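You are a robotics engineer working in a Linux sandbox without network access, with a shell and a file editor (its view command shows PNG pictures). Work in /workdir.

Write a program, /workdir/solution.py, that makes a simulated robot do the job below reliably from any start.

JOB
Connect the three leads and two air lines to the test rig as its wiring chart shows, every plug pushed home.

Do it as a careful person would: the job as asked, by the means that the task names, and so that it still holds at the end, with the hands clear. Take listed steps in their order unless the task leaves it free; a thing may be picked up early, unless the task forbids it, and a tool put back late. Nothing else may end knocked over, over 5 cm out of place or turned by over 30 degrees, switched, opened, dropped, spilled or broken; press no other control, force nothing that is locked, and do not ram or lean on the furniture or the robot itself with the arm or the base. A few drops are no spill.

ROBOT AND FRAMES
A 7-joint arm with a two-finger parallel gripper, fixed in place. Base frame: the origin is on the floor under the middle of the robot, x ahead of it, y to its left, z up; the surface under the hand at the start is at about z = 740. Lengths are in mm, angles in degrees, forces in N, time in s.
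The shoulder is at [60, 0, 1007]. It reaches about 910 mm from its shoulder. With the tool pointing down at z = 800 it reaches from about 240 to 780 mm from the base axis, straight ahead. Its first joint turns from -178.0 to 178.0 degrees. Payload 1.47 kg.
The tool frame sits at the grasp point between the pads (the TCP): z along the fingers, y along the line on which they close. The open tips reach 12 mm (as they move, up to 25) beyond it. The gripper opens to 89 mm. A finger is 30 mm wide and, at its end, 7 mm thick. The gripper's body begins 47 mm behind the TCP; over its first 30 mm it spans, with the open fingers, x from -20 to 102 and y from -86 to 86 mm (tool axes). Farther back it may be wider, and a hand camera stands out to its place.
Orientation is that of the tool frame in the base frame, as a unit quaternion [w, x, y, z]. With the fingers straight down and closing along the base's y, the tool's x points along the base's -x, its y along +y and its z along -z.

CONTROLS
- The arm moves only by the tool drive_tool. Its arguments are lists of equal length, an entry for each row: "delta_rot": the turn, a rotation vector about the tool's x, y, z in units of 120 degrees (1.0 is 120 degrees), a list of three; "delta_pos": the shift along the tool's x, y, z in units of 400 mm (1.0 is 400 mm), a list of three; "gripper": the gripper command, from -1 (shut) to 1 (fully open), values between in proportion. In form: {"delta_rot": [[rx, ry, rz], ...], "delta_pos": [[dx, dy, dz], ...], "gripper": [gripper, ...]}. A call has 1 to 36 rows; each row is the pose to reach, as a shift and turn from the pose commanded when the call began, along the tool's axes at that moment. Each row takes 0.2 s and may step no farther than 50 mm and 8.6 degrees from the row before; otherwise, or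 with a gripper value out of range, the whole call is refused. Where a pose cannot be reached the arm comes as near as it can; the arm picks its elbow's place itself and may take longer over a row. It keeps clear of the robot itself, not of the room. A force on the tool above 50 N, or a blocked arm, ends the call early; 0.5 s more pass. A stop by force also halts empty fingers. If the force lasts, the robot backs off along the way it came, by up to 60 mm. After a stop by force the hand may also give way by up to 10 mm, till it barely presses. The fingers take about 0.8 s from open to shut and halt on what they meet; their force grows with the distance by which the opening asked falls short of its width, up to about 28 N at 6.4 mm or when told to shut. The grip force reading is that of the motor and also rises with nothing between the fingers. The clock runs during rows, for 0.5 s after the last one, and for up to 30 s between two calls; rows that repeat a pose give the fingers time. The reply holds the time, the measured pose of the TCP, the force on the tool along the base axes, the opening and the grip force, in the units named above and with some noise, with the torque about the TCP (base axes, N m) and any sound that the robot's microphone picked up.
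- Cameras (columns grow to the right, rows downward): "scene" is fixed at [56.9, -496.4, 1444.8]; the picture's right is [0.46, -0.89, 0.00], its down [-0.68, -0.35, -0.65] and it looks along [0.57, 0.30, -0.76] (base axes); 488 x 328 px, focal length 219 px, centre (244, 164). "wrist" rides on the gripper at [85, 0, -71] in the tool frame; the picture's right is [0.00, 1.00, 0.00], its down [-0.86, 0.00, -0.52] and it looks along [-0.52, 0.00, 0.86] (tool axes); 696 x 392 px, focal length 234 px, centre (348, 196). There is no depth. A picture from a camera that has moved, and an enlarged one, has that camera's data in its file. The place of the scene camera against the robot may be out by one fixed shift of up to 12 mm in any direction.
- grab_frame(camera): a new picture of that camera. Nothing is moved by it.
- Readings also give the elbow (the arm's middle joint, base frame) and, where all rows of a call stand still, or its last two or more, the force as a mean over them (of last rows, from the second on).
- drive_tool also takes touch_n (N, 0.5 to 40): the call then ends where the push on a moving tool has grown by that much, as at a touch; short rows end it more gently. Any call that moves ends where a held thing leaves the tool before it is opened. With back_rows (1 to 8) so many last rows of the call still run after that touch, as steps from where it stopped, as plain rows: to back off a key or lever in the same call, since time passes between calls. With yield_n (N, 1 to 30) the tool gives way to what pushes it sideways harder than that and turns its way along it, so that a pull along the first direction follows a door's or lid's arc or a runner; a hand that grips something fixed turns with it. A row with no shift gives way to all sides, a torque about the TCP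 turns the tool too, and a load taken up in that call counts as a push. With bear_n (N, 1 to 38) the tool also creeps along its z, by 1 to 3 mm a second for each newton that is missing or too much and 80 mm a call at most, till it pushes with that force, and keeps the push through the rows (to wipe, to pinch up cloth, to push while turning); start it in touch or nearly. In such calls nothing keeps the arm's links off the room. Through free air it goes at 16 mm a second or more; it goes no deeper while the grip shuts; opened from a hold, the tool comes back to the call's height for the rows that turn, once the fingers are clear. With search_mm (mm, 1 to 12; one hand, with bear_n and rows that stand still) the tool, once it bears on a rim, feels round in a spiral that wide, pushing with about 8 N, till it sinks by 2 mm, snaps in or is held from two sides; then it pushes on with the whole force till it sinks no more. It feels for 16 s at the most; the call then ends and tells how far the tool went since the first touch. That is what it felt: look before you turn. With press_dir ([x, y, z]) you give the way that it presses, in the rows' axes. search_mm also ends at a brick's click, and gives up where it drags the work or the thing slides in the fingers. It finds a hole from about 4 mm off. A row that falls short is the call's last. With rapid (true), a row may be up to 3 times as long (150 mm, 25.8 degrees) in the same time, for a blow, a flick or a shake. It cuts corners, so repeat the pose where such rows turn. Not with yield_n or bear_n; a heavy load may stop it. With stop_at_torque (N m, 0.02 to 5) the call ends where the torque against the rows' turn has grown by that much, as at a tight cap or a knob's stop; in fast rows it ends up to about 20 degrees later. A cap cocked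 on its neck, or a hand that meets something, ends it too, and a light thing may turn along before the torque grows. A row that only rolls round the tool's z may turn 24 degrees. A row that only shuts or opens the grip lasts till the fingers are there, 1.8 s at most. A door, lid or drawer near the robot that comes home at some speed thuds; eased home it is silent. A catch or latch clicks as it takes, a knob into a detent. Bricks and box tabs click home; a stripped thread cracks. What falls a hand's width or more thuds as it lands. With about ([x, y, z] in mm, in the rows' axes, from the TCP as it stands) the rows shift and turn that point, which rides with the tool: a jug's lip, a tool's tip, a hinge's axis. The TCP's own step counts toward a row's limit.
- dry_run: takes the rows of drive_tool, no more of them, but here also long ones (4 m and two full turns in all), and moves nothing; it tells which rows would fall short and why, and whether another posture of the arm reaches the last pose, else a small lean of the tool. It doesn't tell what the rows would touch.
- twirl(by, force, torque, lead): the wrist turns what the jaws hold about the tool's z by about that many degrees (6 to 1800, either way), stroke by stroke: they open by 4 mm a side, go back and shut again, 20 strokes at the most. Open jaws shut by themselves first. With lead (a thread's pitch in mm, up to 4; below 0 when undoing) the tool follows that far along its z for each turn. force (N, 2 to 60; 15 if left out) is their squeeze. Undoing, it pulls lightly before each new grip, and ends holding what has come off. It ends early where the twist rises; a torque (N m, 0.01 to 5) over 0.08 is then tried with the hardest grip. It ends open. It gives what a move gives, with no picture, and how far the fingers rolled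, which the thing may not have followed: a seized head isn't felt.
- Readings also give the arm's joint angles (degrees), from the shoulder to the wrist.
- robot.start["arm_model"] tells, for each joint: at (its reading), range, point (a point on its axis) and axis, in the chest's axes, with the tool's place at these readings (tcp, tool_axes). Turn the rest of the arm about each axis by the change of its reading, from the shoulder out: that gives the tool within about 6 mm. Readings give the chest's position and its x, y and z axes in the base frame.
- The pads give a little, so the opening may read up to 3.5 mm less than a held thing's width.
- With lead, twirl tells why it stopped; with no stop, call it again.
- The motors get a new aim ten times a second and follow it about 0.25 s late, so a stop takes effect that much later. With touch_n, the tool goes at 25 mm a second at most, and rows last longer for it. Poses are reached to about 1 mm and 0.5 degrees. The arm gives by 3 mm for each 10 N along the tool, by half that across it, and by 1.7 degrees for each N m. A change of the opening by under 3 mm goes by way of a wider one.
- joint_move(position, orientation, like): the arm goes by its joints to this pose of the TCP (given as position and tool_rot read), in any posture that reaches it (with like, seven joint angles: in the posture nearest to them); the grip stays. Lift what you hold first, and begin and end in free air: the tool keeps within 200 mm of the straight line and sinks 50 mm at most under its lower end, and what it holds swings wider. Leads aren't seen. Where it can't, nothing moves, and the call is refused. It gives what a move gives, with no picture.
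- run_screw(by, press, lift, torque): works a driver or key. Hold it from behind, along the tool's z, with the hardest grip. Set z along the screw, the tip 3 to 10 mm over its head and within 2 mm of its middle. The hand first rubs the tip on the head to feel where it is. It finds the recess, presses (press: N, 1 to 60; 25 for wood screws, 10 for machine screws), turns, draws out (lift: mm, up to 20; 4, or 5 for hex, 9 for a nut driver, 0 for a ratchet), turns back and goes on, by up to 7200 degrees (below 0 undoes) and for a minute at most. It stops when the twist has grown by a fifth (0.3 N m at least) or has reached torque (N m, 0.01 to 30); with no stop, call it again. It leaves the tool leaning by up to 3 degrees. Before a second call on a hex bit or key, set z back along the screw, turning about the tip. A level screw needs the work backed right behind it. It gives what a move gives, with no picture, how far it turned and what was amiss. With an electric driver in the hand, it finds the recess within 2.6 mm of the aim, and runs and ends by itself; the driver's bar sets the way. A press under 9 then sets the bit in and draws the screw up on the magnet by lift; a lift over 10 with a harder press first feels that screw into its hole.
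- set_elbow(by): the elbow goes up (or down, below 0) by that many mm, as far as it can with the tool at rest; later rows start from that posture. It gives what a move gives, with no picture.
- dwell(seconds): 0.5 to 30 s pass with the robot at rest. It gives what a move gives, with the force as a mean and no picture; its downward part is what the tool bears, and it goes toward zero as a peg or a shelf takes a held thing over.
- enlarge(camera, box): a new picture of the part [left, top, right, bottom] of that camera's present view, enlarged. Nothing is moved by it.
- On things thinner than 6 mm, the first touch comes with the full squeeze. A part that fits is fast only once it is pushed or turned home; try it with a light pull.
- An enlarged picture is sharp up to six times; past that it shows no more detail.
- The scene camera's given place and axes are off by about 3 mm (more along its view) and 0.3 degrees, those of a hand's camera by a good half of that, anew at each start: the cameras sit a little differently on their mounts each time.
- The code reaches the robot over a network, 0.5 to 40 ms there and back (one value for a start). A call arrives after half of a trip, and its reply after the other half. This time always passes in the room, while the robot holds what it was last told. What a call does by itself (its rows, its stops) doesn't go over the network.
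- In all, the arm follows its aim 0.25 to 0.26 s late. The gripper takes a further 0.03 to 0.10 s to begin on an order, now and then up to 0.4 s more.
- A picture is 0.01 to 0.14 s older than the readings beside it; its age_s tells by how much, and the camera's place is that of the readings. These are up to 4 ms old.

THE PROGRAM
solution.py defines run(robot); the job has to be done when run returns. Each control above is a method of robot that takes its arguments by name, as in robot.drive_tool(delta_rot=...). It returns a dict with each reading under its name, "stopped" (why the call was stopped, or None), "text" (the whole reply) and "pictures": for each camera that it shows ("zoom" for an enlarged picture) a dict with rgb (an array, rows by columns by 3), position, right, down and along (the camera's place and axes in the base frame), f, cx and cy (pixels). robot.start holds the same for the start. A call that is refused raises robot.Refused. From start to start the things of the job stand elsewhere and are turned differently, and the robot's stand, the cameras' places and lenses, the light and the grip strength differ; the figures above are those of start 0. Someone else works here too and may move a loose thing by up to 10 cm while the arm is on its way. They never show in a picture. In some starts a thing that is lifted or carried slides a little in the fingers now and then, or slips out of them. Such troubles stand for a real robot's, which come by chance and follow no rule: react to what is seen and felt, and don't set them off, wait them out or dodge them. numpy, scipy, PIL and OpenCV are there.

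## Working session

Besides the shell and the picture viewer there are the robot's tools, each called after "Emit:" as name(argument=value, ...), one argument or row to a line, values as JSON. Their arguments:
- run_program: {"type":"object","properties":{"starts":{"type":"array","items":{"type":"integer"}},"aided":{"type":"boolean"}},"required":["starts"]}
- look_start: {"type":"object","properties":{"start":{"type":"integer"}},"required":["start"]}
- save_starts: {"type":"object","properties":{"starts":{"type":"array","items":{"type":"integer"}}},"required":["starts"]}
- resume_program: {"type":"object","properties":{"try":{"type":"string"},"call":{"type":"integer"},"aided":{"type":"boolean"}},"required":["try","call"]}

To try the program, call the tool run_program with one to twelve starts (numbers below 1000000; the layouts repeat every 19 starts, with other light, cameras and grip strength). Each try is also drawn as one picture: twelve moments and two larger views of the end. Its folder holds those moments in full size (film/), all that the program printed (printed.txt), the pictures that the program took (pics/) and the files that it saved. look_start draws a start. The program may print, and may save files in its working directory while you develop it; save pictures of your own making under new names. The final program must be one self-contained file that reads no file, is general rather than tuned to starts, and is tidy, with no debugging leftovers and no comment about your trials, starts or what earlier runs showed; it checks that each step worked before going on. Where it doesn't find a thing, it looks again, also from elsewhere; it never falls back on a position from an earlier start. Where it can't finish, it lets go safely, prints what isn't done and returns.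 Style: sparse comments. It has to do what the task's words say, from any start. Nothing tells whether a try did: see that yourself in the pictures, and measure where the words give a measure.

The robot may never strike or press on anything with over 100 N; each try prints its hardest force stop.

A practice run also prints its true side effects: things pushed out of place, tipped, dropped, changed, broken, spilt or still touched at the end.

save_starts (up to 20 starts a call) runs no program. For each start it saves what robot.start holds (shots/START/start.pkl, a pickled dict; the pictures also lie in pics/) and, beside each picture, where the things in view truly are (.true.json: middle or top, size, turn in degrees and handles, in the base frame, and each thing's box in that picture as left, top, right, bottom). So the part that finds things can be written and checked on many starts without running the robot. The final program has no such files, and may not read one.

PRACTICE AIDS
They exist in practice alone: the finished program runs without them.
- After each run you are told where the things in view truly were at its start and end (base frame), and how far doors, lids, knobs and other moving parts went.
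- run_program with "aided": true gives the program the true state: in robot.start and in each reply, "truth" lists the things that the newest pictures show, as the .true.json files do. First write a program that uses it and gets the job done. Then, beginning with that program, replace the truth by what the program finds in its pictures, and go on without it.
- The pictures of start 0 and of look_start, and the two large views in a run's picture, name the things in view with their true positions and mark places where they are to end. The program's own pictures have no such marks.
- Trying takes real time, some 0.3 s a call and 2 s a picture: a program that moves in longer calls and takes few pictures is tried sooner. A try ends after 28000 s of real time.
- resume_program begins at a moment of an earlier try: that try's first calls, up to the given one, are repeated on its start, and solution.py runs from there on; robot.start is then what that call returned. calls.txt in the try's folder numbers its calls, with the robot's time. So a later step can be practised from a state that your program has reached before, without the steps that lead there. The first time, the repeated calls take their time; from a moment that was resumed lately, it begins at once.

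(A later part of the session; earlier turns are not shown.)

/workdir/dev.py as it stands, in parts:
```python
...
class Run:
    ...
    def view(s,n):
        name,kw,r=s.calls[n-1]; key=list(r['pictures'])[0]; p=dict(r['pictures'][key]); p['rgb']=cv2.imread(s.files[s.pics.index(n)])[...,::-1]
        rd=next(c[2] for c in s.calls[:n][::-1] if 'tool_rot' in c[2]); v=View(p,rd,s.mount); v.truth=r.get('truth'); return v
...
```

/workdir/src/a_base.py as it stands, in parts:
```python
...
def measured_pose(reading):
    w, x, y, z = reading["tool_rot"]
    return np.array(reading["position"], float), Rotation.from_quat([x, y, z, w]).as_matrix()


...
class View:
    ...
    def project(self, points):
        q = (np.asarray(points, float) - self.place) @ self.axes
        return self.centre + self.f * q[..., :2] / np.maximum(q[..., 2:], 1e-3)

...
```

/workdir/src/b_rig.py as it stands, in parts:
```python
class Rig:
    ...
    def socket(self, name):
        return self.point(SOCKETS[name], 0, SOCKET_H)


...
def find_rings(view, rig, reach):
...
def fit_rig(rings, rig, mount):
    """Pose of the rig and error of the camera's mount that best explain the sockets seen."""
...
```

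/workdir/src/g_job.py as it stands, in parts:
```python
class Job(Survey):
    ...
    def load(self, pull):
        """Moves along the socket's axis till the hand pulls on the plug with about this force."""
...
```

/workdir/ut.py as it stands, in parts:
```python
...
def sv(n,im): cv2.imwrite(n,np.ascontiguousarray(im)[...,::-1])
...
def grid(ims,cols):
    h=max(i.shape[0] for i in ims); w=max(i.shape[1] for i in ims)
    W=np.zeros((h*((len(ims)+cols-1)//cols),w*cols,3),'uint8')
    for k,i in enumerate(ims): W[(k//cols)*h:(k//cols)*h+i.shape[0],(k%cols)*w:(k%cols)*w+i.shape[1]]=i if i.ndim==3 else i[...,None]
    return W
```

```bash
cd /workdir && grep -n -E "socket (VALVE|PUSH)|press|push|pull|rig " runs/014_start4/log.txt | cut -c1-200 | tail -32; echo;  grep -n -E "socket (VALVE|PUSH)|press|push|pull|rig " runs/014_start9/log.txt | cut -c1-200 | tail -32; grep -h " rig " runs/014_*/log.txt runs/013_*/log.txt
```

```text
3: 26 rig [507.8 260.3 740.3] 0.04 [-0.1 -2.1 -0.6  0.1 -0.  -0.1] 12 12 0.02
4: 28 rig [507.9 260.3 740.3] 0.02 [ 0.2 -2.3 -0.5  0.1 -0.1 -0.1] 19 18 0.09
16: 61   push 2.59 [ 1.6  1.7 -0.1] (stopped in row 7: the force on the tool changed by as much as was asked; the commanded pose now lies on the row's line, as far along as the tool got)
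17: 62   press 0.00 () -1.85 [-13.1  -0.4   7.5] (mean force: [-13.06, -0.41, 7.48] heard: snap)
26: 94   push 4.57 [ 1.6 -0.8  0.5] (stopped in row 6: the force on the tool changed by as much as was asked; the commanded pose now lies on the row's line, as far along as the tool got)
27: 95   press 0.00 () -0.94 [-12.1   0.7   4.9] (mean force: [-12.12, 0.65, 4.94] heard: snap)
39:143   push 3.46 [ 1.7  2.9 -1.2] (stopped in row 7: the force on the tool changed by as much as was asked; the commanded pose now lies on the row's line, as far along as the tool got)
40:144   press 0.00 () -1.22 [-13.1   1.1   5.9] (mean force: [-13.08, 1.11, 5.94] heard: snap)
50:177   push 4.82 [ 3.8  1.5 -2.3] (stopped in row 6: the force on the tool changed by as much as was asked; the commanded pose now lies on the row's line, as far along as the tool got)
51:178   press 0.00 () 0.41 [-12.8   0.    5.2] (mean force: [-12.8, 0.03, 5.24] heard: snap)
63:223   push 3.23 [-0.2  3.   0.4] (stopped in row 6: the force on the tool changed by as much as was asked; the commanded pose now lies on the row's line, as far along as the tool got)
64:224   press 0.00 () -1.40 [-12.9   0.9   6.8] (mean force: [-12.88, 0.89, 6.8] heard: snap)
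73:259   push 3.07 [ 3.   1.5 -0.6] (stopped in row 6: the force on the tool changed by as much as was asked; the commanded pose now lies on the row's line, as far along as the tool got)
74:260   press 0.00 () -1.38 [-13.    2.4   7.1] (mean force: [-12.97, 2.39, 7.12] heard: snap)
88:304   push 5.34 [ 2.4  2.4 -1.6] (stopped in row 5: the force on the tool changed by as much as was asked; the commanded pose now lies on the row's line, as far along as the tool got)
89:305   press 0.00 () 0.95 [-12.9   2.5   5.4] (mean force: [-12.86, 2.47, 5.43] heard: snap)
90:318    socket VALVE B 0.16 -0.24 [0.2 0.3] 1.00 (TRUE [-0.   0.7 -0.3] -0.02 90)
98:344   push 8.37 [-0.1  1.2 -0.5] (stopped in row 4: the force on the tool changed by as much as was asked; the commanded pose now lies on the row's line, as far along as the tool got)
99:349   press 0.00 (search_mm) -0.57 [-7.5  0.7  2.1] (mean force: [-7.51, 0.65, 2.06] the tool went since the first touch: [6.7, -0.3, 0.9] heard: snap stopped in row 8: it sank and bears again, or 
100:350   press 0.00 () -0.58 [-14.5   1.8   7.7] (mean force: [-14.54, 1.77, 7.65])
101:364    socket PUSHER IN 0.21 0.17 [-0.1 -0.3] 1.00 (TRUE [-1.   0.7  0.7] -0.02 88)
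112:400   push 6.32 [ 3.3 -0.5 -2.2] (stopped in row 4: the force on the tool changed by as much as was asked; the commanded pose now lies on the row's line, as far along as the tool got)
113:401   press 0.00 () 0.60 [-12.8   2.    6.1] (mean force: [-12.76, 1.99, 6.07] heard: snap)
114:413    socket VALVE A 0.36 -0.31 [0.2 0.2] 0.97 (TRUE [ 0.   0.7 -0.3] -0.02 91)
123:438   push 7.96 [ 0.7 -0.1  0.3] (stopped in row 4: the force on the tool changed by as much as was asked; the commanded pose now lies on the row's line, as far along as the tool got)
124:443   press 0.00 (search_mm) -0.81 [-6.4  0.7  1.7] (mean force: [-6.36, 0.71, 1.7] the tool went since the first touch: [7.1, 0.1, 0.9] heard: snap stopped in row 8: it sank and bears again, or i
125:444   press 0.00 () -0.92 [-14.9   1.6   7.4] (mean force: [-14.94, 1.56, 7.38])
126:457    socket PUSHER OUT 0.26 -0.44 [-0.3 -0.1] 0.97 (TRUE [-0.   0.7 -0.3] -2.02 89)
133:463    socket VALVE A 0.07 -0.53 [0.1 0.3] 0.97 (TRUE [ 0.   0.7 -0.3] -0.02 91)
134:463    socket VALVE B 0.11 -0.57 [0.1 0.3] 0.97 (TRUE [-0.   0.7 -0.3] -0.02 90)
135:465    socket PUSHER OUT 0.17 -0.23 [-0.2 -0.1] 0.94 (TRUE [-0.   0.7 -0.3] -2.02 89)
136:465    socket PUSHER IN 0.17 -0.21 [ 0.1 -0.2] 1.00 (TRUE [-1.   0.7 -0.3] -0.02 89)

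17: 67   push 4.78 [ 2.4  0.  -0.6] (stopped in row 6: the force on the tool changed by as much as was asked; the commanded pose now lies on the row's line, as far along as the tool got)
18: 68   press 0.00 () -0.00 [-12.9  -0.2   5.3] (mean force: [-12.95, -0.17, 5.31] heard: snap)
27:102   push 10.86 [-0.6  0.1  0.4] (stopped in row 5: the force on the tool changed by as much as was asked; the commanded pose now lies on the row's line, as far along as the tool got)
28:103   press 0.00 () -2.08 [-9.8 -3.3  5. ] (mean force: [-9.82, -3.31, 4.97] heard: snap)
40:148   push 5.21 [ 3.1 -0.3 -3.9] (stopped in row 6: the force on the tool changed by as much as was asked; the commanded pose now lies on the row's line, as far along as the tool got)
41:149   press 0.00 () 0.05 [-13.   -3.1   5.3] (mean force: [-12.99, -3.06, 5.33] heard: snap)
50:182   push 4.50 [ 3.1 -1.2 -1.5] (stopped in row 6: the force on the tool changed by as much as was asked; the commanded pose now lies on the row's line, as far along as the tool got)
51:183   press 0.00 () 0.07 [-13.   -0.9   6.4] (mean force: [-12.99, -0.93, 6.42] heard: snap)
63:227   push 5.14 [ 2.7 -0.4 -0.8] (stopped in row 6: the force on the tool changed by as much as was asked; the commanded pose now lies on the row's line, as far along as the tool got)
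64:228   press 0.00 () 0.66 [-13.2  -3.6   3.9] (mean force: [-13.23, -3.58, 3.93] heard: snap)
74:267   push 13.35 [-0.6 -0.4 -0.4] (stopped in row 4: the force on the tool changed by as much as was asked; the commanded pose now lies on the row's line, as far along as the tool got)
75:271   press 0.00 (search_mm) 0.24 [-6.1 -0.5  1.5] (mean force: [-6.14, -0.46, 1.46] the tool went since the first touch: [6.9, 0.1, 1.1] heard: snap stopped in row 8: it sank and bears again, or i
76:272   press 0.00 () 0.03 [-15.4   0.9   7.5] (mean force: [-15.41, 0.87, 7.46])
89:321   push 7.26 [-0.9 -1.1  0.1] (stopped in row 4: the force on the tool changed by as much as was asked; the commanded pose now lies on the row's line, as far along as the tool got)
90:324   press 0.00 (search_mm) -1.55 [-6.  -0.6  1. ] (mean force: [-5.98, -0.57, 1.03] the tool went since the first touch: [6.2, 0.0, 0.5] heard: snap stopped in row 8: it sank and bears again, or 
91:325   press 0.00 () -1.50 [-14.9   2.    6.7] (mean force: [-14.89, 1.98, 6.69])
92:338    socket VALVE B 0.27 -0.42 [ 0.2 -0.6] 1.00 (TRUE [-0.6 -1.3  0.8] 0.94 87)
100:361   push 8.39 [ 1.  -0.7  0.2] (stopped in row 4: the force on the tool changed by as much as was asked; the commanded pose now lies on the row's line, as far along as the tool got)
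101:365   press 0.00 (search_mm) 0.22 [-7.5 -0.1  2.1] (mean force: [-7.55, -0.05, 2.07] the tool went since the first touch: [7.1, -0.2, 0.7] heard: snap stopped in row 8: it sank and bears again, or
102:366   press 0.00 () 0.17 [-14.8   2.9   6.3] (mean force: [-14.79, 2.92, 6.35])
103:380    socket PUSHER IN 0.32 -0.64 [-0.5 -0.5] 1.00 (TRUE [ 0.3 -1.3  0.8] -1.06 88)
114:413   push 3.12 [ 1.4 -0.1 -0.4] (stopped in row 6: the force on the tool changed by as much as was asked; the commanded pose now lies on the row's line, as far along as the tool got)
115:414   press 0.00 () -1.86 [-13.    1.4   6.8] (mean force: [-12.97, 1.39, 6.79] heard: snap)
116:428    socket VALVE A -0.08 -0.29 [ 0.2 -0. ] 0.97 (TRUE [ 0.4 -1.3 -0.2] -0.06 90)
125:451   push 9.94 [ 0.2 -0.9  0.3] (stopped in row 3: the force on the tool changed by as much as was asked; the commanded pose now lies on the row's line, as far along as the tool got)
126:456   press 0.00 (search_mm) 0.93 [-7.3 -0.2  1.7] (mean force: [-7.28, -0.23, 1.69] the tool went since the first touch: [6.9, 0.2, 0.9] heard: snap stopped in row 8: it sank and bears again, or 
127:457   press 0.00 () 0.71 [-15.3   2.7   6.7] (mean force: [-15.29, 2.66, 6.66])
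128:466    socket PUSHER OUT 0.27 -0.52 [-0.2 -0.1] 0.99 (TRUE [ 0.3 -1.3 -0.2] -0.06 90)
135:472    socket VALVE A -0.04 -0.40 [ 0.2 -0.1] 1.00 (TRUE [ 0.4 -1.3 -0.2] -0.06 90)
136:472    socket VALVE B -0.09 -0.29 [ 0.3 -0.5] 1.00 (TRUE [-0.6 -1.3  0.8] -0.06 88)
137:474    socket PUSHER OUT 0.09 -0.34 [-0.3 -0.1] 1.00 (TRUE [ 0.3 -1.3 -0.2] -0.06 90)
138:474    socket PUSHER IN 0.06 -0.26 [-0.2 -0.4] 1.00 (TRUE [ 0.3 -1.3  0.8] -1.06 88)
 29 rig [456.5 210.6 740.1] 0.08 [-1.1 -0.2  0.1  0.1 -0.  -0.2] 13 10 0.05
 31 rig [457.6 209.9 740.1] 0.04 [-2.2 -0.2  0.7 -0.  -0.1 -0.2] 19 13 0.12
 38 rig [457.2 209.6 740. ] 0.02 [-1.9 -0.4  0.   0.  -0.1 -0.1] 22 16 0.15
 23 rig [508.2 160.2 740.2] -0.11 [-0.5  0.2  1.4  0.1  0.  -0.1] 13 11 0.03
 28 rig [508.1 160.2 740.1] -0.09 [-0.4  0.2  1.5  0.1 -0.  -0.1] 19 16 0.10
 17 rig [508.5  62.2 740. ] 0.31 [-0.4  0.9  0.6  0.   0.1 -0.2] 13 9 0.15
 19 rig [508.7  62.4 740. ] -0.01 [-0.3 -0.1 -0.3  0.1  0.   0. ] 20 13 0.24
 21 rig [509.3  62.4 740. ] -0.04 [-0.7  0.3  0.1  0.1  0.   0. ] 25 16 0.42
 29 rig [458.1 210.7 740.1] 0.00 [ 0.6  0.3  0.9  0.1 -0.  -0.2] 11 10 0.03
 31 rig [458.1 210.8 740.2] 0.00 [ 0.7 -0.   0.9 -0.  -0.1 -0.3] 18 16 0.04
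 26 rig [507.6 160.1 740.1] 0.01 [-0.3 -1.5 -1.   0.2 -0.1  0. ] 12 12 0.09
 31 rig [507.8 160.1 740.1] 0.01 [-0.4 -1.3 -1.   0.2 -0.1  0. ] 18 17 0.08
 26 rig [507.8 260.3 740.3] 0.04 [-0.1 -2.1 -0.6  0.1 -0.  -0.1] 12 12 0.02
 28 rig [507.9 260.3 740.3] 0.02 [ 0.2 -2.3 -0.5  0.1 -0.1 -0.1] 19 18 0.09
 26 rig [508.3 161.7 740.6] 0.06 [-0.6 -0.4  3.1  0.1 -0.1  0.1] 11 11 0.08
 31 rig [508.4 161.7 740.7] 0.02 [-0.9 -0.6  3.1  0.  -0.   0.1] 18 16 0.12
 20 rig [458.5  60.  740.3] -0.08 [-1.7 -1.9 -0.   0.3 -0.1 -0.1] 14 13 0.08
 22 rig [458.5  60.  740.4] -0.09 [-1.9 -2.   0.1  0.3 -0.  -0.1] 20 18 0.08
 26 rig [557.2 162.3 740.2] 0.06 [-0.5 -0.5  0.2  0.  -0.1 -0.1] 13 12 0.03
 31 rig [557.2 162.4 740.2] 0.06 [-0.5 -0.4  0.1  0.1 -0.1 -0.1] 19 18 0.06
 17 rig [457.   61.2 740. ] -0.02 [-0.6 -0.1  0.5  0.2 -0.2 -0.1] 13 13 0.06
 19 rig [457.1  61.1 740.1] -0.04 [-0.6 -0.3  0.5  0.1 -0.2 -0.1] 19 18 0.09
 17 rig [508.6 211.4 739.9] 0.01 [ 1.8 -1.7 -1.8  0.1  0.   0.2] 10 10 0.05
 19 rig [508.3 211.3 739.9] 0.08 [ 1.8 -1.7 -1.8  0.1  0.   0.1] 16 14 0.05
 17 rig [558.9 111.1 740.3] -0.06 [-0.3  0.4  2.2  0.1 -0.1 -0. ] 13 13 0.06
 19 rig [558.9 111.1 740.3] -0.06 [-0.6  0.5  2.1  0.1  0.   0. ] 19 19 0.06
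 22 rig [458.3 211.2 740.3] 0.06 [-1.4  0.   1.8  0.   0.  -0.1] 11 11 0.08
 24 rig [458.4 211.2 740.3] 0.06 [-1.7  0.1  1.7  0.   0.1 -0.1] 18 18 0.08
 17 rig [508.1 259.8 740.3] 0.01 [-0.5 -2.1 -0.3  0.1 -0.1 -0.1] 12 12 0.07
 19 rig [508.2 259.8 740.3] 0.01 [-0.4 -1.9 -0.2  0.1 -0.1 -0.1] 17 15 0.22
 22 rig [458.4 162.2 740. ] 0.03 [ 0.9 -0.8 -0.3 -0.  -0.  -0.1] 12 12 0.09
 24 rig [458.6 162.2 740. ] 0.03 [ 0.7 -0.8 -0.4 -0.1  0.  -0. ] 15 15 0.10
 22 rig [458.9 162.5 740.2] -0.07 [-0.3  1.2  2.1 -0.1 -0.1  0.1] 12 10 0.18
 24 rig [458.7 162.5 740. ] -0.02 [-0.3  1.4  1.7  0.  -0.1  0. ] 17 16 0.20
```

```bash
cd /workdir; cat dev.py; cat st.py; cat sh.py
```

```text
import glob
for f in sorted(glob.glob('/workdir/src/[a-y]_*.py')): exec(compile(open(f).read(),f,'exec'))
from ut import ds, things, grid, sv
import pickle, time
np.set_printoptions(precision=2,suppress=True,linewidth=200)
def V(d,mount=None): return View(d,dict(position=d['p'],tool_rot=d['q'],grip_width=d['w']),mount)
class Run:
    def __init__(s,name):
        s.d='/workdir/runs/'+name; s.calls=pickle.load(open(s.d+'/calls.pkl','rb')); s.mount=np.zeros(6); s.rig=None
        import re
        for l in open(s.d+'/log.txt'):
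            if l.split()[1]=='rig':
                x=[float(a) for a in re.findall(r'-?\d+\.\d*',l)]; s.rig=Rig(x[0],x[1],x[3],x[2]); s.mount=np.array(x[4:10])
        s.pics=[k+1 for k,c in enumerate(s.calls) if c[2]['pictures']]
        s.files=sorted(glob.glob(s.d+'/pics/*.png'),key=lambda f:int(f.split('/')[-1].split('_')[0]))[2:]
        s.bench=bench_colour(s.view(s.pics[0]))
    def view(s,n):
        name,kw,r=s.calls[n-1]; key=list(r['pictures'])[0]; p=dict(r['pictures'][key]); p['rgb']=cv2.imread(s.files[s.pics.index(n)])[...,::-1]
        rd=next(c[2] for c in s.calls[:n][::-1] if 'tool_rot' in c[2]); v=View(p,rd,s.mount); v.truth=r.get('truth'); return v
    def true(s,v,colour,near):
        T=v.truth; T=T['things'] if isinstance(T,dict) else T
        t=min((t for t in T if t['name']==colour+' plug'),key=lambda t:np.linalg.norm(t['centre']-np.array(near))); h=t['yaw']+90; tl=t['tilt']-90
        return Plug(colour,[*(np.array(t['centre'])+(14 if colour in AIR_LINES else 12)*direction(h,tl)),h,tl])
def draw(v,plugs,crop=None,k=1):
    im=cv2.resize(np.clip(v.rgb*1.3,0,255).astype('uint8'),None,fx=k,fy=k,interpolation=cv2.INTER_CUBIC)
    for p,col in zip(plugs,[(255,0,255),(0,255,255),(255,255,255)]*5):
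        for q in v.project(p.point(outline(v,p)[0])): cv2.circle(im,tuple(int(a) for a in q*k),1,col,-1)
    im=np.ascontiguousarray(im[::-1,::-1])
    return im if crop is None else im[:,int((348-crop)*k):int((348+crop)*k)]
import sys,glob,re,pickle,numpy as np
for d in sorted(glob.glob('/workdir/runs/'+sys.argv[1]+'_*'),key=lambda d:int(d.split('start')[1])):
    L=open(d+'/log.txt').read().split('\n'); C=pickle.load(open(d+'/calls.pkl','rb'))
    J=np.array([c[2]['joint angles'] for c in C if 'joint angles' in c[2]]); E=np.array([c[2]['elbow'] for c in C if 'elbow' in c[2]])
    n=lambda p:sum(bool(re.search(p,l)) for l in L)
    g=[float(re.findall(r'-?\d+\.\d+',l)[1]) for l in L if ' socket ' in l]
    t=[c[2]['t'] for c in C if 't' in c[2]][-1]
    print(d[14:],'t%d'%t,'normal',n(r'close.* 0$'),'search',n('search_mm'),'rock',n('press [57]'),'relay',n('relay'),'picks',n('gripped'),'slip',n('SLIP'),'!!',n('!!'),'elbow z%d'%E[:,2].min(),'gaps',np.round(np.sort(g[-10:])[[0,5,-1]],1) if len(g)>9 else g,
      [l.split()[0]+':'+' '.join(l.split('(')[0].split()[2:-1])[4:30] for l in L if 'TROUBLE' in l][:8])
from dev import *
import sys
ims=[]
for a in sys.argv[2:]:
    r,n=a.split(':'); R=Run(r)
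    for k in n.split(','):
        k=max(p for p in R.pics if p<=int(k)); v=R.view(k); im=np.clip(v.rgb*1.25,0,255).astype('uint8'); im=np.ascontiguousarray(im[::-1,::-1] if v.size[0]==696 and v.place[2]<1400 else im)
        im=cv2.resize(im,None,fx=0.66,fy=0.66,interpolation=cv2.INTER_AREA); cv2.putText(im,f'{r[-7:]}:{k}',(3,14),0,0.5,(255,0,255),1); ims.append(im)
sv('v/a.png',grid(ims,int(sys.argv[1])))
```

```bash
cd /workdir && cat > t_rings.py <<'EOF'
from dev import *
import sys
R=Run(sys.argv[1]); 
first=[int(l.split()[0]) for l in open(R.d+'/log.txt') if l.split()[1]=='rig']
ch=[int(l.split()[0]) for l in open(R.d+'/log.txt') if l.split()[1]=='chart'][-1]
ns=[n for n in R.pics if ch<n<=first[-1]]
views=[R.view(n) for n in ns]
rings=[r for v in views for r in find_rings(v,R.rig,12)]
rig,mount,m=fit_rig(rings,R.rig,np.zeros(6))
print(rig.origin,rig.heading,mount)
ims=[]
for n,v in zip(ns,views):
    im=np.clip(v.rgb*1.3,0,255).astype('uint8').copy()
    for (w,name,p),e in zip(rings,m):
        if w is v:
            d=(v.project(rig.socket(name))-p)*np.linalg.norm(v.place-rig.socket(name))/v.f
            print(n,name,d, R.calls[n-1][2]['pictures']['zoom'].get('age_s'))
            cv2.circle(im,tuple(int(a) for a in p),2,(255,0,255),-1)
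    ims.append(im)
sv('v/a.png',grid(ims,2))
EOF
python t_rings.py 014_start15
```

```text
[509.05  62.4  740.09] -0.03213800348942231 [-0.7   0.21  0.03  0.07  0.06  0.05]
11 BEAM [0.73 0.99] 0.121
11 GAUGE [0.61 1.  ] 0.121
11 HUB 1 [0.65 1.02] 0.121
11 HUB 2 [0.74 1.03] 0.121
11 HUB 3 [1.01 1.21] 0.121
15 VALVE A [0.1  0.07] 0.123
15 VALVE B [ 0.05 -0.01] 0.123
15 PUSHER OUT [ 0.   -0.09] 0.123
15 PUSHER IN [ 0.   -0.17] 0.123
17 HUB 3 [ 0.43 -0.05] 0.12
17 PROBE [0.37 0.04] 0.12
17 VALVE A [ 0.31 -0.07] 0.12
17 VALVE B [ 0.31 -0.09] 0.12
17 PUSHER OUT [ 0.38 -0.04] 0.12
19 BEAM [-0.53 -0.22] 0.139
19 GAUGE [-0.43 -0.02] 0.139
19 HUB 1 [-0.33  0.02] 0.139
19 HUB 2 [-0.25 -0.01] 0.139
19 HUB 3 [-0.19  0.01] 0.139
19 PROBE [-0.07  0.02] 0.139
21 PROBE [-0.02  0.29] 0.135
21 VALVE A [-0.07  0.07] 0.135
21 VALVE B [-0.06  0.03] 0.135
21 PUSHER OUT [-0.06  0.04] 0.135
21 PUSHER IN [-0.01  0.04] 0.135
```

View /workdir/v/a.png

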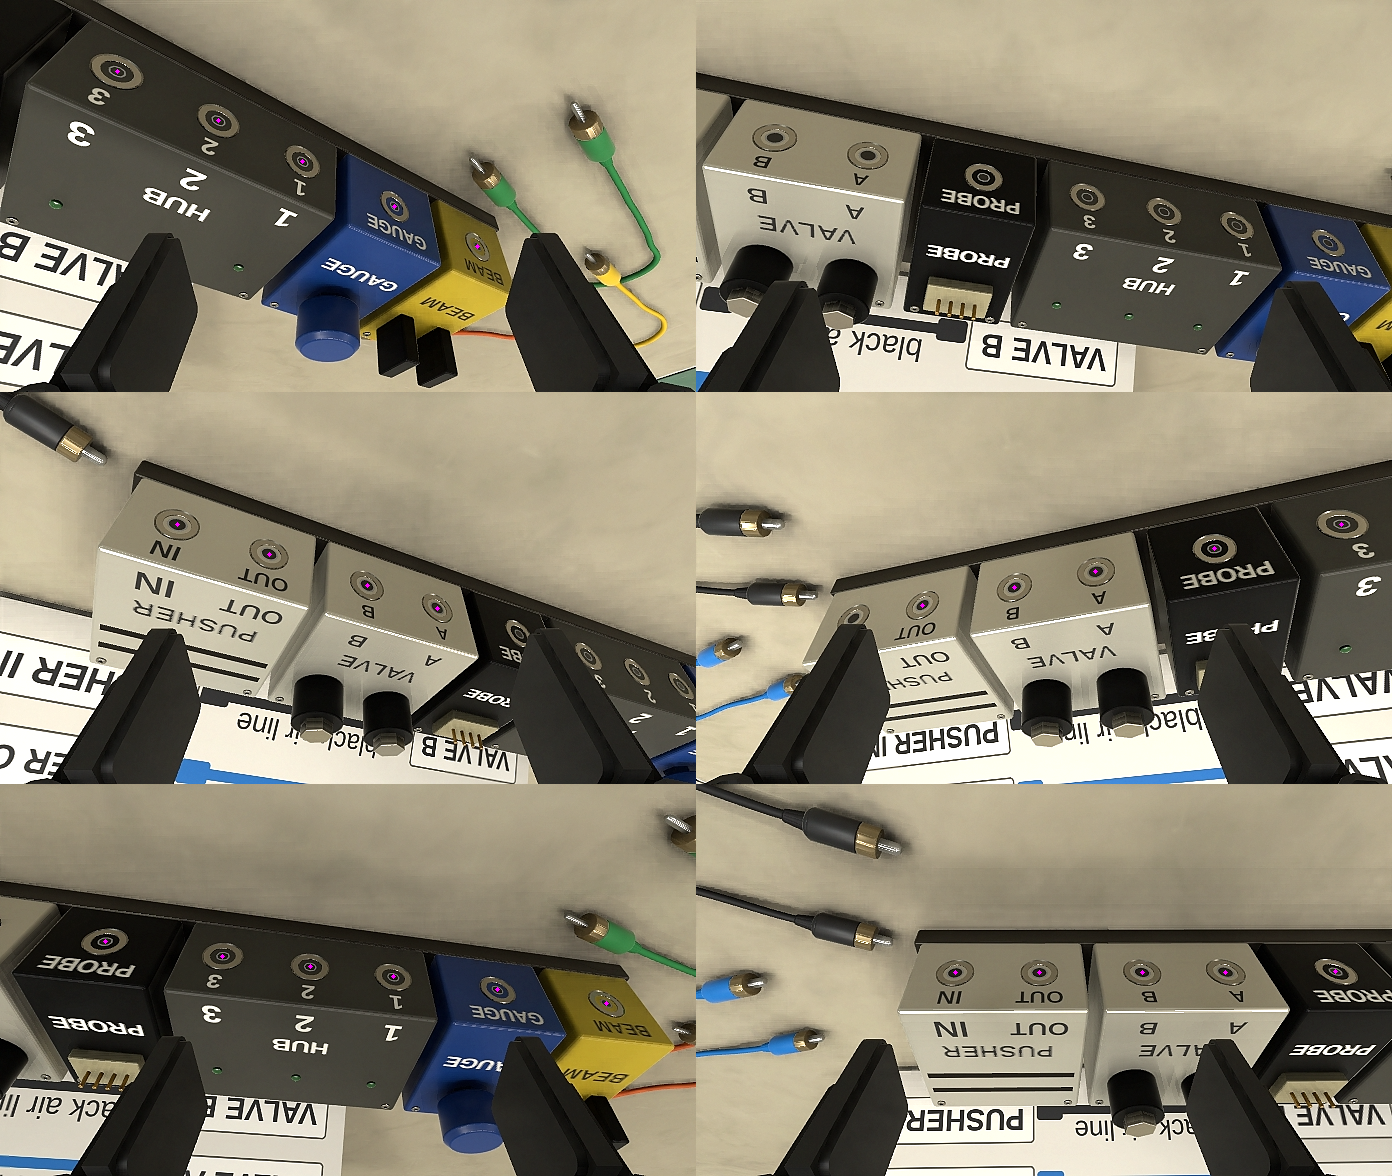

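```bash
cd /workdir && cat > t_settle.py <<'EOF'
from dev import *
import sys
for name in sys.argv[1:]:
    R=Run(name); out=[]
    for n in R.pics[:14]:
        nm,kw,r=R.calls[n-1]; p=list(r['pictures'].values())[0]
        prev=next(c for c in R.calls[:n-1][::-1] if 'tool_rot' in c[2]); tcp,tool=measured_pose(prev[2])
        cam=(np.array(p['position'])-tcp)@tool; ax=Rotation.from_matrix(tool.T@np.array([p[k] for k in ('right','down','along')]).T)
        out.append((n,cam,ax,p.get('age_s'),len(prev[1].get('delta_pos',[])),[k for k in r if k not in('text','pictures','truth')]))
    c0=np.median([o[1] for o in out],axis=0)
    for o in out: print(name,o[0],o[1]-c0,(o[2]*out[-1][2].inv()).as_rotvec(degrees=True),o[3],o[4])
print(out[-1][-1])
EOF
python t_settle.py 014_start15 014_start10 014_start2; for d in runs/014_*; do python - <<EOF
import pickle
C=pickle.load(open('$d/calls.pkl','rb'))
import numpy as np
a=[p.get('age_s') for c in C for p in c[2]['pictures'].values()]
print('$d',np.min(a),np.max(a))
EOF
done
```

```text
014_start15 3 [ 0.48 -0.19 -0.25] [ 0.08 -0.06  0.05] 0.139 2
014_start15 5 [-0.15  0.26  0.17] [0.1  0.02 0.06] 0.117 6
014_start15 7 [-0.4   0.49  0.34] [0.11 0.03 0.02] 0.143 8
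014_start15 9 [-0.24 -0.16  0.46] [ 0.12  0.01 -0.04] 0.125 3
014_start15 11 [-0.13 -0.56  0.28] [0.12 0.02 0.08] 0.121 14
014_start15 13 [-0.06 -0.24 -0.26] [ 0.05  0.04 -0.09] 0.122 6
014_start15 15 [-0.13 -0.31  0.14] [ 0.2   0.01 -0.03] 0.123 6
014_start15 17 [ 0.46 -0.01 -0.  ] [ 0.08 -0.09 -0.01] 0.12 9
014_start15 19 [0.03 0.02 0.13] [ 0.11 -0.04 -0.01] 0.139 7
014_start15 21 [-0.03  0.01  0.  ] [ 0.   -0.   -0.08] 0.135 10
014_start15 27 [ 1.65  0.21 -0.44] [-0.03 -0.17  0.01] 0.134 0
014_start15 28 [ 1.55  0.31 -0.44] [-0.04 -0.16  0.03] 0.127 0
014_start15 29 [ 1.55  0.21 -0.44] [-0.04 -0.16  0.03] 0.129 0
014_start15 31 [ 1.89 -1.06 -0.1 ] [0. 0. 0.] 0.124 20
014_start10 6 [ 0.77  0.27 -0.02] [ 0.01 -0.05 -0.03] 0.107 19
014_start10 8 [ 0.41 -0.13 -0.34] [-0.09 -0.03  0.08] 0.123 6
014_start10 13 [-0.4  -0.03 -0.25] [-0.06  0.1   0.02] 0.12 19
014_start10 15 [-0.38 -0.12 -0.31] [-0.01  0.06  0.02] 0.116 3
014_start10 20 [0.67 0.51 0.1 ] [-0.03 -0.02 -0.05] 0.132 18
014_start10 22 [ 0.32  0.03 -0.06] [-0.1   0.11 -0.05] 0.103 6
014_start10 24 [ 0.44  0.8  -0.23] [-0.11  0.03  0.03] 0.123 6
014_start10 29 [-0.24 -0.14  0.02] [ 0.04  0.05 -0.  ] 0.112 16
014_start10 31 [0.34 0.2  0.14] [-0.08  0.   -0.02] 0.127 7
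014_start10 38 [ 0.24 -0.11  0.09] [-0.1   0.02 -0.04] 0.111 2
014_start10 43 [-0.77 -0.53  0.43] [-0.05  0.02 -0.03] 0.118 20
014_start10 44 [-0.97 -0.43  0.53] [-0.04  0.02 -0.02] 0.125 20
014_start10 46 [-1.18  1.06  0.3 ] [ 0.01 -0.    0.01] 0.129 20
014_start10 48 [-1.39  0.8  -0.04] [0. 0. 0.] 0.103 7
014_start2 3 [ 0.09 -0.11  0.23] [0.01 0.03 0.15] 0.045 6
014_start2 5 [-0.07 -0.47  0.12] [-0.12  0.04  0.11] 0.042 6
014_start2 10 [-0.39 -0.33  0.01] [-0.02  0.02  0.02] 0.024 19
014_start2 12 [-0.37  0.02 -0.04] [-0.08  0.05  0.1 ] 0.043 3
014_start2 17 [ 0.47 -0.17 -0.2 ] [0.05 0.08 0.04] 0.048 18
014_start2 19 [ 0.13 -0.02 -0.04] [-0.08  0.02  0.04] 0.033 6
014_start2 21 [ 0.3   0.12 -0.17] [0.03 0.07 0.12] 0.022 6
014_start2 26 [-0.56 -0.14 -0.01] [0.02 0.05 0.02] 0.041 16
014_start2 31 [ 0.07 -0.28 -0.06] [-0.04  0.09  0.08] 0.028 16
014_start2 37 [-0.82  0.52  0.05] [0.01 0.08 0.12] 0.026 0
014_start2 39 [-0.3   1.2   0.12] [-0.01  0.05  0.04] 0.045 20
014_start2 41 [-0.23  1.56  0.07] [0.06 0.02 0.13] 0.03 5
014_start2 43 [0.63 0.98 0.07] [-0.02  0.03  0.06] 0.044 14
014_start2 46 [ 0.62  0.76 -0.04] [0. 0. 0.] 0.036 3
['stopped', '2.72 times; it has an f, cx and cy of its own']
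runs/014_start10 0.102 0.133
runs/014_start14 0.017 0.05
runs/014_start15 0.111 0.143
runs/014_start17 0.022 0.055
runs/014_start2 0.021 0.054
runs/014_start4 0.017 0.05
runs/014_start5 0.022 0.055
runs/014_start6 0.107 0.14
runs/014_start9 0.015 0.048
```

```bash
cd /workdir && cat > t_settle2.py <<'EOF'
from dev import *
import sys
for name in sys.argv[1:]:
    R=Run(name); A=[];B=[];rows=[];rot=[]
    for n in R.pics:
        nm,kw,r=R.calls[n-1]; p=list(r['pictures'].values())[0]
        prev=next(c for c in R.calls[:n-1][::-1] if 'tool_rot' in c[2]); tcp,tool=measured_pose(prev[2])
        A.append(np.hstack([tool,np.eye(3)])); B.append(np.array(p['position'])-tcp); rows.append((n,tcp,np.degrees(np.arctan2(-tool[1,0],-tool[0,0])),prev[0]))
        rot.append(Rotation.from_matrix(tool.T@np.array([p[k] for k in ('right','down','along')]).T))
    A=np.vstack(A);B=np.concatenate(B)
    x0=np.linalg.lstsq(A[:,:3],B,rcond=None)[0]; e0=(B-A[:,:3]@x0).reshape(-1,3)
    x=np.linalg.lstsq(A,B,rcond=None)[0]; e=(B-A@x).reshape(-1,3)
    print(name,'tool only',x0,e0.std(0),'both',x,e.std(0), 'rot',np.array([(r*rot[0].inv()).as_rotvec(degrees=True) for r in rot]).std(0))
    if len(sys.argv)==2:
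        for r,a,b in zip(rows,e0,e): print(r[0],r[1],round(r[2]),r[3],a,b)
EOF
python t_settle2.py 014_start15 | head -70; python t_settle2.py 014_start10 014_start2 014_start4 014_start5 014_start6 014_start9 014_start14 014_start17
```

```text
014_start15 tool only [ 85.17  -0.36 -71.64] [0.32 0.33 0.18] both [ 85.08   0.01 -70.45   0.71   0.66   1.22] [0.16 0.2  0.17] rot [0.06 0.06 0.05]
3 [ 429.8  -59.6 1059.8] 5 drive_tool [0.57 0.79 0.13] [-0.2  -0.25  0.1 ]
5 [ 421.1  -58.9 1169.9] 4 drive_tool [1.18 1.28 0.27] [-0.08  0.2   0.09]
7 [ 442.7 -265.1 1146. ] 1 drive_tool [1.47 1.45 0.51] [0.01 0.39 0.2 ]
9 [ 412.8 -215.  1172. ] 1 drive_tool [1.44 0.78 0.3 ] [-0.02 -0.26  0.  ]
11 [472.  -50.8 861.2] 35 drive_tool [ 0.86  1.05 -0.14] [ 0.09 -0.12 -0.21]
13 [ 426.1 -174.8  917.8] 15 drive_tool [0.91 0.94 0.39] [-0.04 -0.16  0.31]
15 [ 465.8 -301.7  862.7] 25 drive_tool [0.9  1.09 0.02] [ 0.04 -0.06 -0.06]
17 [ 462.  -246.6  860.5] -16 drive_tool [0.9  0.69 0.02] [-0.24 -0.23 -0.05]
19 [481.5 -76.4 857.9] 9 drive_tool [ 0.95  1.12 -0.02] [-0.03  0.04 -0.1 ]
21 [ 484.1 -321.2  856.6] 0 drive_tool [1.15 0.94 0.12] [ 0.1  -0.1   0.05]
27 [ 519.2  199.5 1054.5] -90 joint_move [1.14 0.52 0.32] [ 0.06 -0.04  0.29]
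28 [ 519.2  199.5 1054.5] -90 joint_move [1.24 0.42 0.32] [ 0.16 -0.14  0.29]
29 [ 519.2  199.5 1054.5] -90 joint_move [1.14 0.42 0.32] [ 0.06 -0.14  0.29]
31 [ 394.8  -12.8 1054.4] -180 drive_tool [ 0.77  0.14 -0.01] [ 0.16 -0.15 -0.04]
33 [ 519.5  198.4 1052.6] -90 drive_tool [ 1.06  0.92 -0.12] [-0.01  0.36 -0.15]
36 [430.  210.4 877. ] 76 drive_tool [ 0.38  0.74 -0.28] [ 0.02 -0.1  -0.31]
39 [500.2 199.3 795.2] 79 drive_tool [0.39 0.69 0.04] [ 0.03 -0.13  0.01]
42 [503.2 199.  768.4] 79 drive_tool [0.2  0.88 0.07] [-0.16  0.06  0.04]
55 [460.6  62.3 798.4] 180 drive_tool [0.54 0.42 0.2 ] [-0.06  0.13  0.17]
72 [423.2  63.8 883.1] 180 drive_tool [ 0.68  0.39 -0.07] [ 0.08  0.1  -0.1 ]
74 [ 395.4 -116.8 1054.1] -180 drive_tool [ 0.67  0.25 -0.11] [ 0.06 -0.03 -0.14]
76 [ 452.9 -139.6  875.3] 92 drive_tool [0.18 1.01 0.03] [-0.14  0.27 -0.  ]
79 [ 373.2 -106.9  794.5] 93 drive_tool [ 0.36  0.64 -0.35] [ 0.03 -0.1  -0.38]
85 [ 374.7 -106.7  766.1] 93 drive_tool [0.16 0.84 0.05] [-0.17  0.1   0.02]
92 [460.5 -89.4 794.8] 180 drive_tool [ 0.57 -0.02  0.09] [-0.04 -0.31  0.06]
109 [424.1 -87.5 882.4] 179 drive_tool [0.68 0.39 0.03] [ 0.08  0.1  -0.  ]
125 [ 520.2  196.7 1053.5] -90 drive_tool [ 1.    0.43 -0.06] [-0.07 -0.14 -0.09]
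127 [ 393.1  -62.4 1054.4] -180 drive_tool [0.34 0.46 0.2 ] [-0.27  0.17  0.17]
129 [ 395.5   82.7 1051.4] 180 drive_tool [ 0.64 -0.09  0.  ] [ 0.03 -0.38 -0.03]
131 [362.2  96.1 877.5] 76 drive_tool [0.44 0.99 0.06] [0.07 0.14 0.03]
134 [429.5  86.2 795.7] 75 drive_tool [0.28 0.97 0.13] [-0.21  0.15  0.14]
140 [433.   87.2 768.2] 75 drive_tool [ 0.45  0.69 -0.22] [-0.05 -0.12 -0.22]
151 [456.1   3.7 797.1] 180 drive_tool [ 0.61  0.53 -0.18] [ 0.    0.24 -0.21]
171 [424.2   3.3 882.2] 180 drive_tool [0.54 0.09 0.2 ] [-0.07 -0.19  0.17]
188 [ 394.8    3.9 1052.5] -180 drive_tool [0.75 0.17 0.1 ] [ 0.14 -0.12  0.07]
190 [ 444.  -197.   875.3] 92 drive_tool [0.42 0.93 0.  ] [ 0.1   0.18 -0.03]
193 [ 367.6 -167.   796.1] 89 drive_tool [ 0.3   0.58 -0.02] [-0.03 -0.19 -0.05]
199 [ 367.  -167.5  766.6] 89 drive_tool [ 0.44  0.67 -0.02] [ 0.11 -0.09 -0.05]
205 [ 460.4 -129.6  795.3] -180 drive_tool [0.51 0.4  0.12] [-0.1   0.1   0.09]
224 [ 425.  -129.3  883.4] 180 drive_tool [ 0.76  0.37 -0.05] [ 0.14  0.07 -0.08]
240 [ 520.1  197.7 1052.2] -90 drive_tool [0.96 0.73 0.3 ] [-0.11  0.16  0.27]
242 [ 395.2 -113.9 1055.4] -180 drive_tool [0.57 0.15 0.19] [-0.04 -0.13  0.16]
244 [ 615.4   22.8 1052.7] -180 drive_tool [ 0.74 -0.15  0.  ] [ 0.14 -0.43 -0.03]
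246 [735.8 153.8 876.8] 116 drive_tool [ 0.37  0.64 -0.2 ] [ 0.04  0.06 -0.23]
249 [664.3 123.4 794.5] 117 drive_tool [ 0.34  0.68 -0.15] [ 0.01  0.1  -0.18]
255 [665.5 124.3 766.7] 117 drive_tool [0.43 0.78 0.18] [0.1  0.21 0.15]
268 [460.  -49.6 795.9] -180 drive_tool [0.52 0.51 0.02] [-0.1   0.23 -0.01]
283 [425.3 -47.5 883.5] -180 drive_tool [ 0.81  0.07 -0.08] [ 0.2  -0.22 -0.11]
304 [ 395.3  -48.7 1053.5] 180 drive_tool [0.53 0.31 0.06] [-0.08  0.02  0.03]
306 [ 455.6 -241.8  876.7] 92 drive_tool [0.34 0.81 0.09] [0.02 0.06 0.06]
309 [ 377.4 -238.9  793.8] 93 drive_tool [ 0.26  0.76 -0.02] [-0.07  0.02 -0.05]
315 [ 377.5 -237.9  765.7] 93 drive_tool [0.04 0.56 0.06] [-0.29 -0.18  0.03]
321 [ 459.4 -180.6  795. ] -180 drive_tool [0.63 0.07 0.16] [ 0.02 -0.23  0.13]
337 [ 425.  -180.3  882.1] 180 drive_tool [1.11 0.01 0.02] [ 0.5  -0.28 -0.01]
356 [ 491.1 -465.9 1053.8] 90 joint_move [0.34 0.68 0.12] [ 0.   -0.09  0.09]
357 [ 491.1 -465.9 1053.8] 90 joint_move [ 0.34  0.78 -0.18] [ 0.    0.01 -0.21]
359 [ 394.6 -316.9 1051.9] -180 drive_tool [ 0.57 -0.22  0.19] [-0.04 -0.51  0.16]
361 [ 394.4 -338.5 1053.9] -180 drive_tool [ 0.1   0.82 -0.03] [-0.51  0.53 -0.06]
363 [ 390.5 -360.9  877.9] -108 drive_tool [1.26 0.54 0.02] [ 0.22  0.09 -0.01]
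366 [ 450.8 -415.2  794.6] -109 drive_tool [0.96 0.63 0.06] [-0.06  0.18  0.03]
370 [ 452.  -413.9  766.5] -108 drive_tool [ 1.07  0.26 -0.04] [ 0.04 -0.19 -0.07]
379 [ 464.  -274.   795.7] 180 drive_tool [ 0.84  0.29 -0.1 ] [ 0.23  0.01 -0.13]
393 [ 425.8 -271.5  883.1] 180 drive_tool [ 0.56  0.16 -0.05] [-0.06 -0.13 -0.08]
409 [ 393.8 -271.6 1055.2] 180 drive_tool [ 0.81  0.28 -0.18] [ 0.2  -0.01 -0.21]
411 [ 295.1 -449.6  876.6] 92 drive_tool [ 0.39  0.8  -0.26] [ 0.07  0.05 -0.3 ]
414 [ 369.9 -441.8  792.1] 92 drive_tool [0.07 0.99 0.34] [-0.26  0.25  0.31]
418 [ 370.5 -442.6  767.6] 92 drive_tool [ 0.06  0.89 -0.14] [-0.26  0.15 -0.17]
426 [ 464.3 -362.7  796.3] 180 drive_tool [0.5  0.42 0.17] [-0.1   0.14  0.14]
445 [ 423.9 -364.3  884.2] -180 drive_tool [ 0.37 -0.01  0.39] [-0.24 -0.29  0.36]
014_start10 tool only [ 84.74   0.16 -71.7 ] [0.29 0.32 0.18] both [ 85.09  -0.02 -70.72  -0.92  -0.44   0.96] [0.19 0.17 0.19] rot [0.05 0.05 0.04]
014_start2 tool only [ 85.1    0.31 -71.53] [0.29 0.26 0.15] both [ 85.07  -0.02 -70.6   -0.26  -0.79   0.93] [0.16 0.17 0.15] rot [0.05 0.04 0.04]
014_start4 tool only [ 85.27   0.2  -71.62] [0.32 0.29 0.19] both [ 85.05  -0.   -70.53   0.42  -0.82   1.11] [0.18 0.22 0.18] rot [0.06 0.05 0.05]
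014_start5 tool only [ 85.34  -0.07 -71.62] [0.28 0.29 0.19] both [ 85.05   0.05 -71.03   0.97   0.01   0.63] [0.17 0.17 0.19] rot [0.05 0.05 0.04]
014_start6 tool only [ 85.28   0.14 -71.44] [0.31 0.21 0.18] both [ 85.07   0.01 -70.31   0.46  -0.61   1.15] [0.17 0.15 0.18] rot [0.09 0.07 0.05]
014_start9 tool only [ 84.91  -0.26 -71.46] [0.29 0.26 0.14] both [ 85.05   0.02 -70.44  -0.17   0.77   1.02] [0.18 0.18 0.14] rot [0.06 0.07 0.05]
014_start14 tool only [ 85.03   0.34 -71.57] [0.29 0.3  0.16] both [ 85.    -0.01 -70.8    0.08  -0.87   0.77] [0.17 0.18 0.16] rot [0.06 0.06 0.04]
014_start17 tool only [ 85.26   0.22 -71.58] [0.28 0.28 0.21] both [ 85.05   0.03 -70.66   0.52  -0.7    0.94] [0.17 0.19 0.2 ] rot [0.06 0.06 0.04]
```

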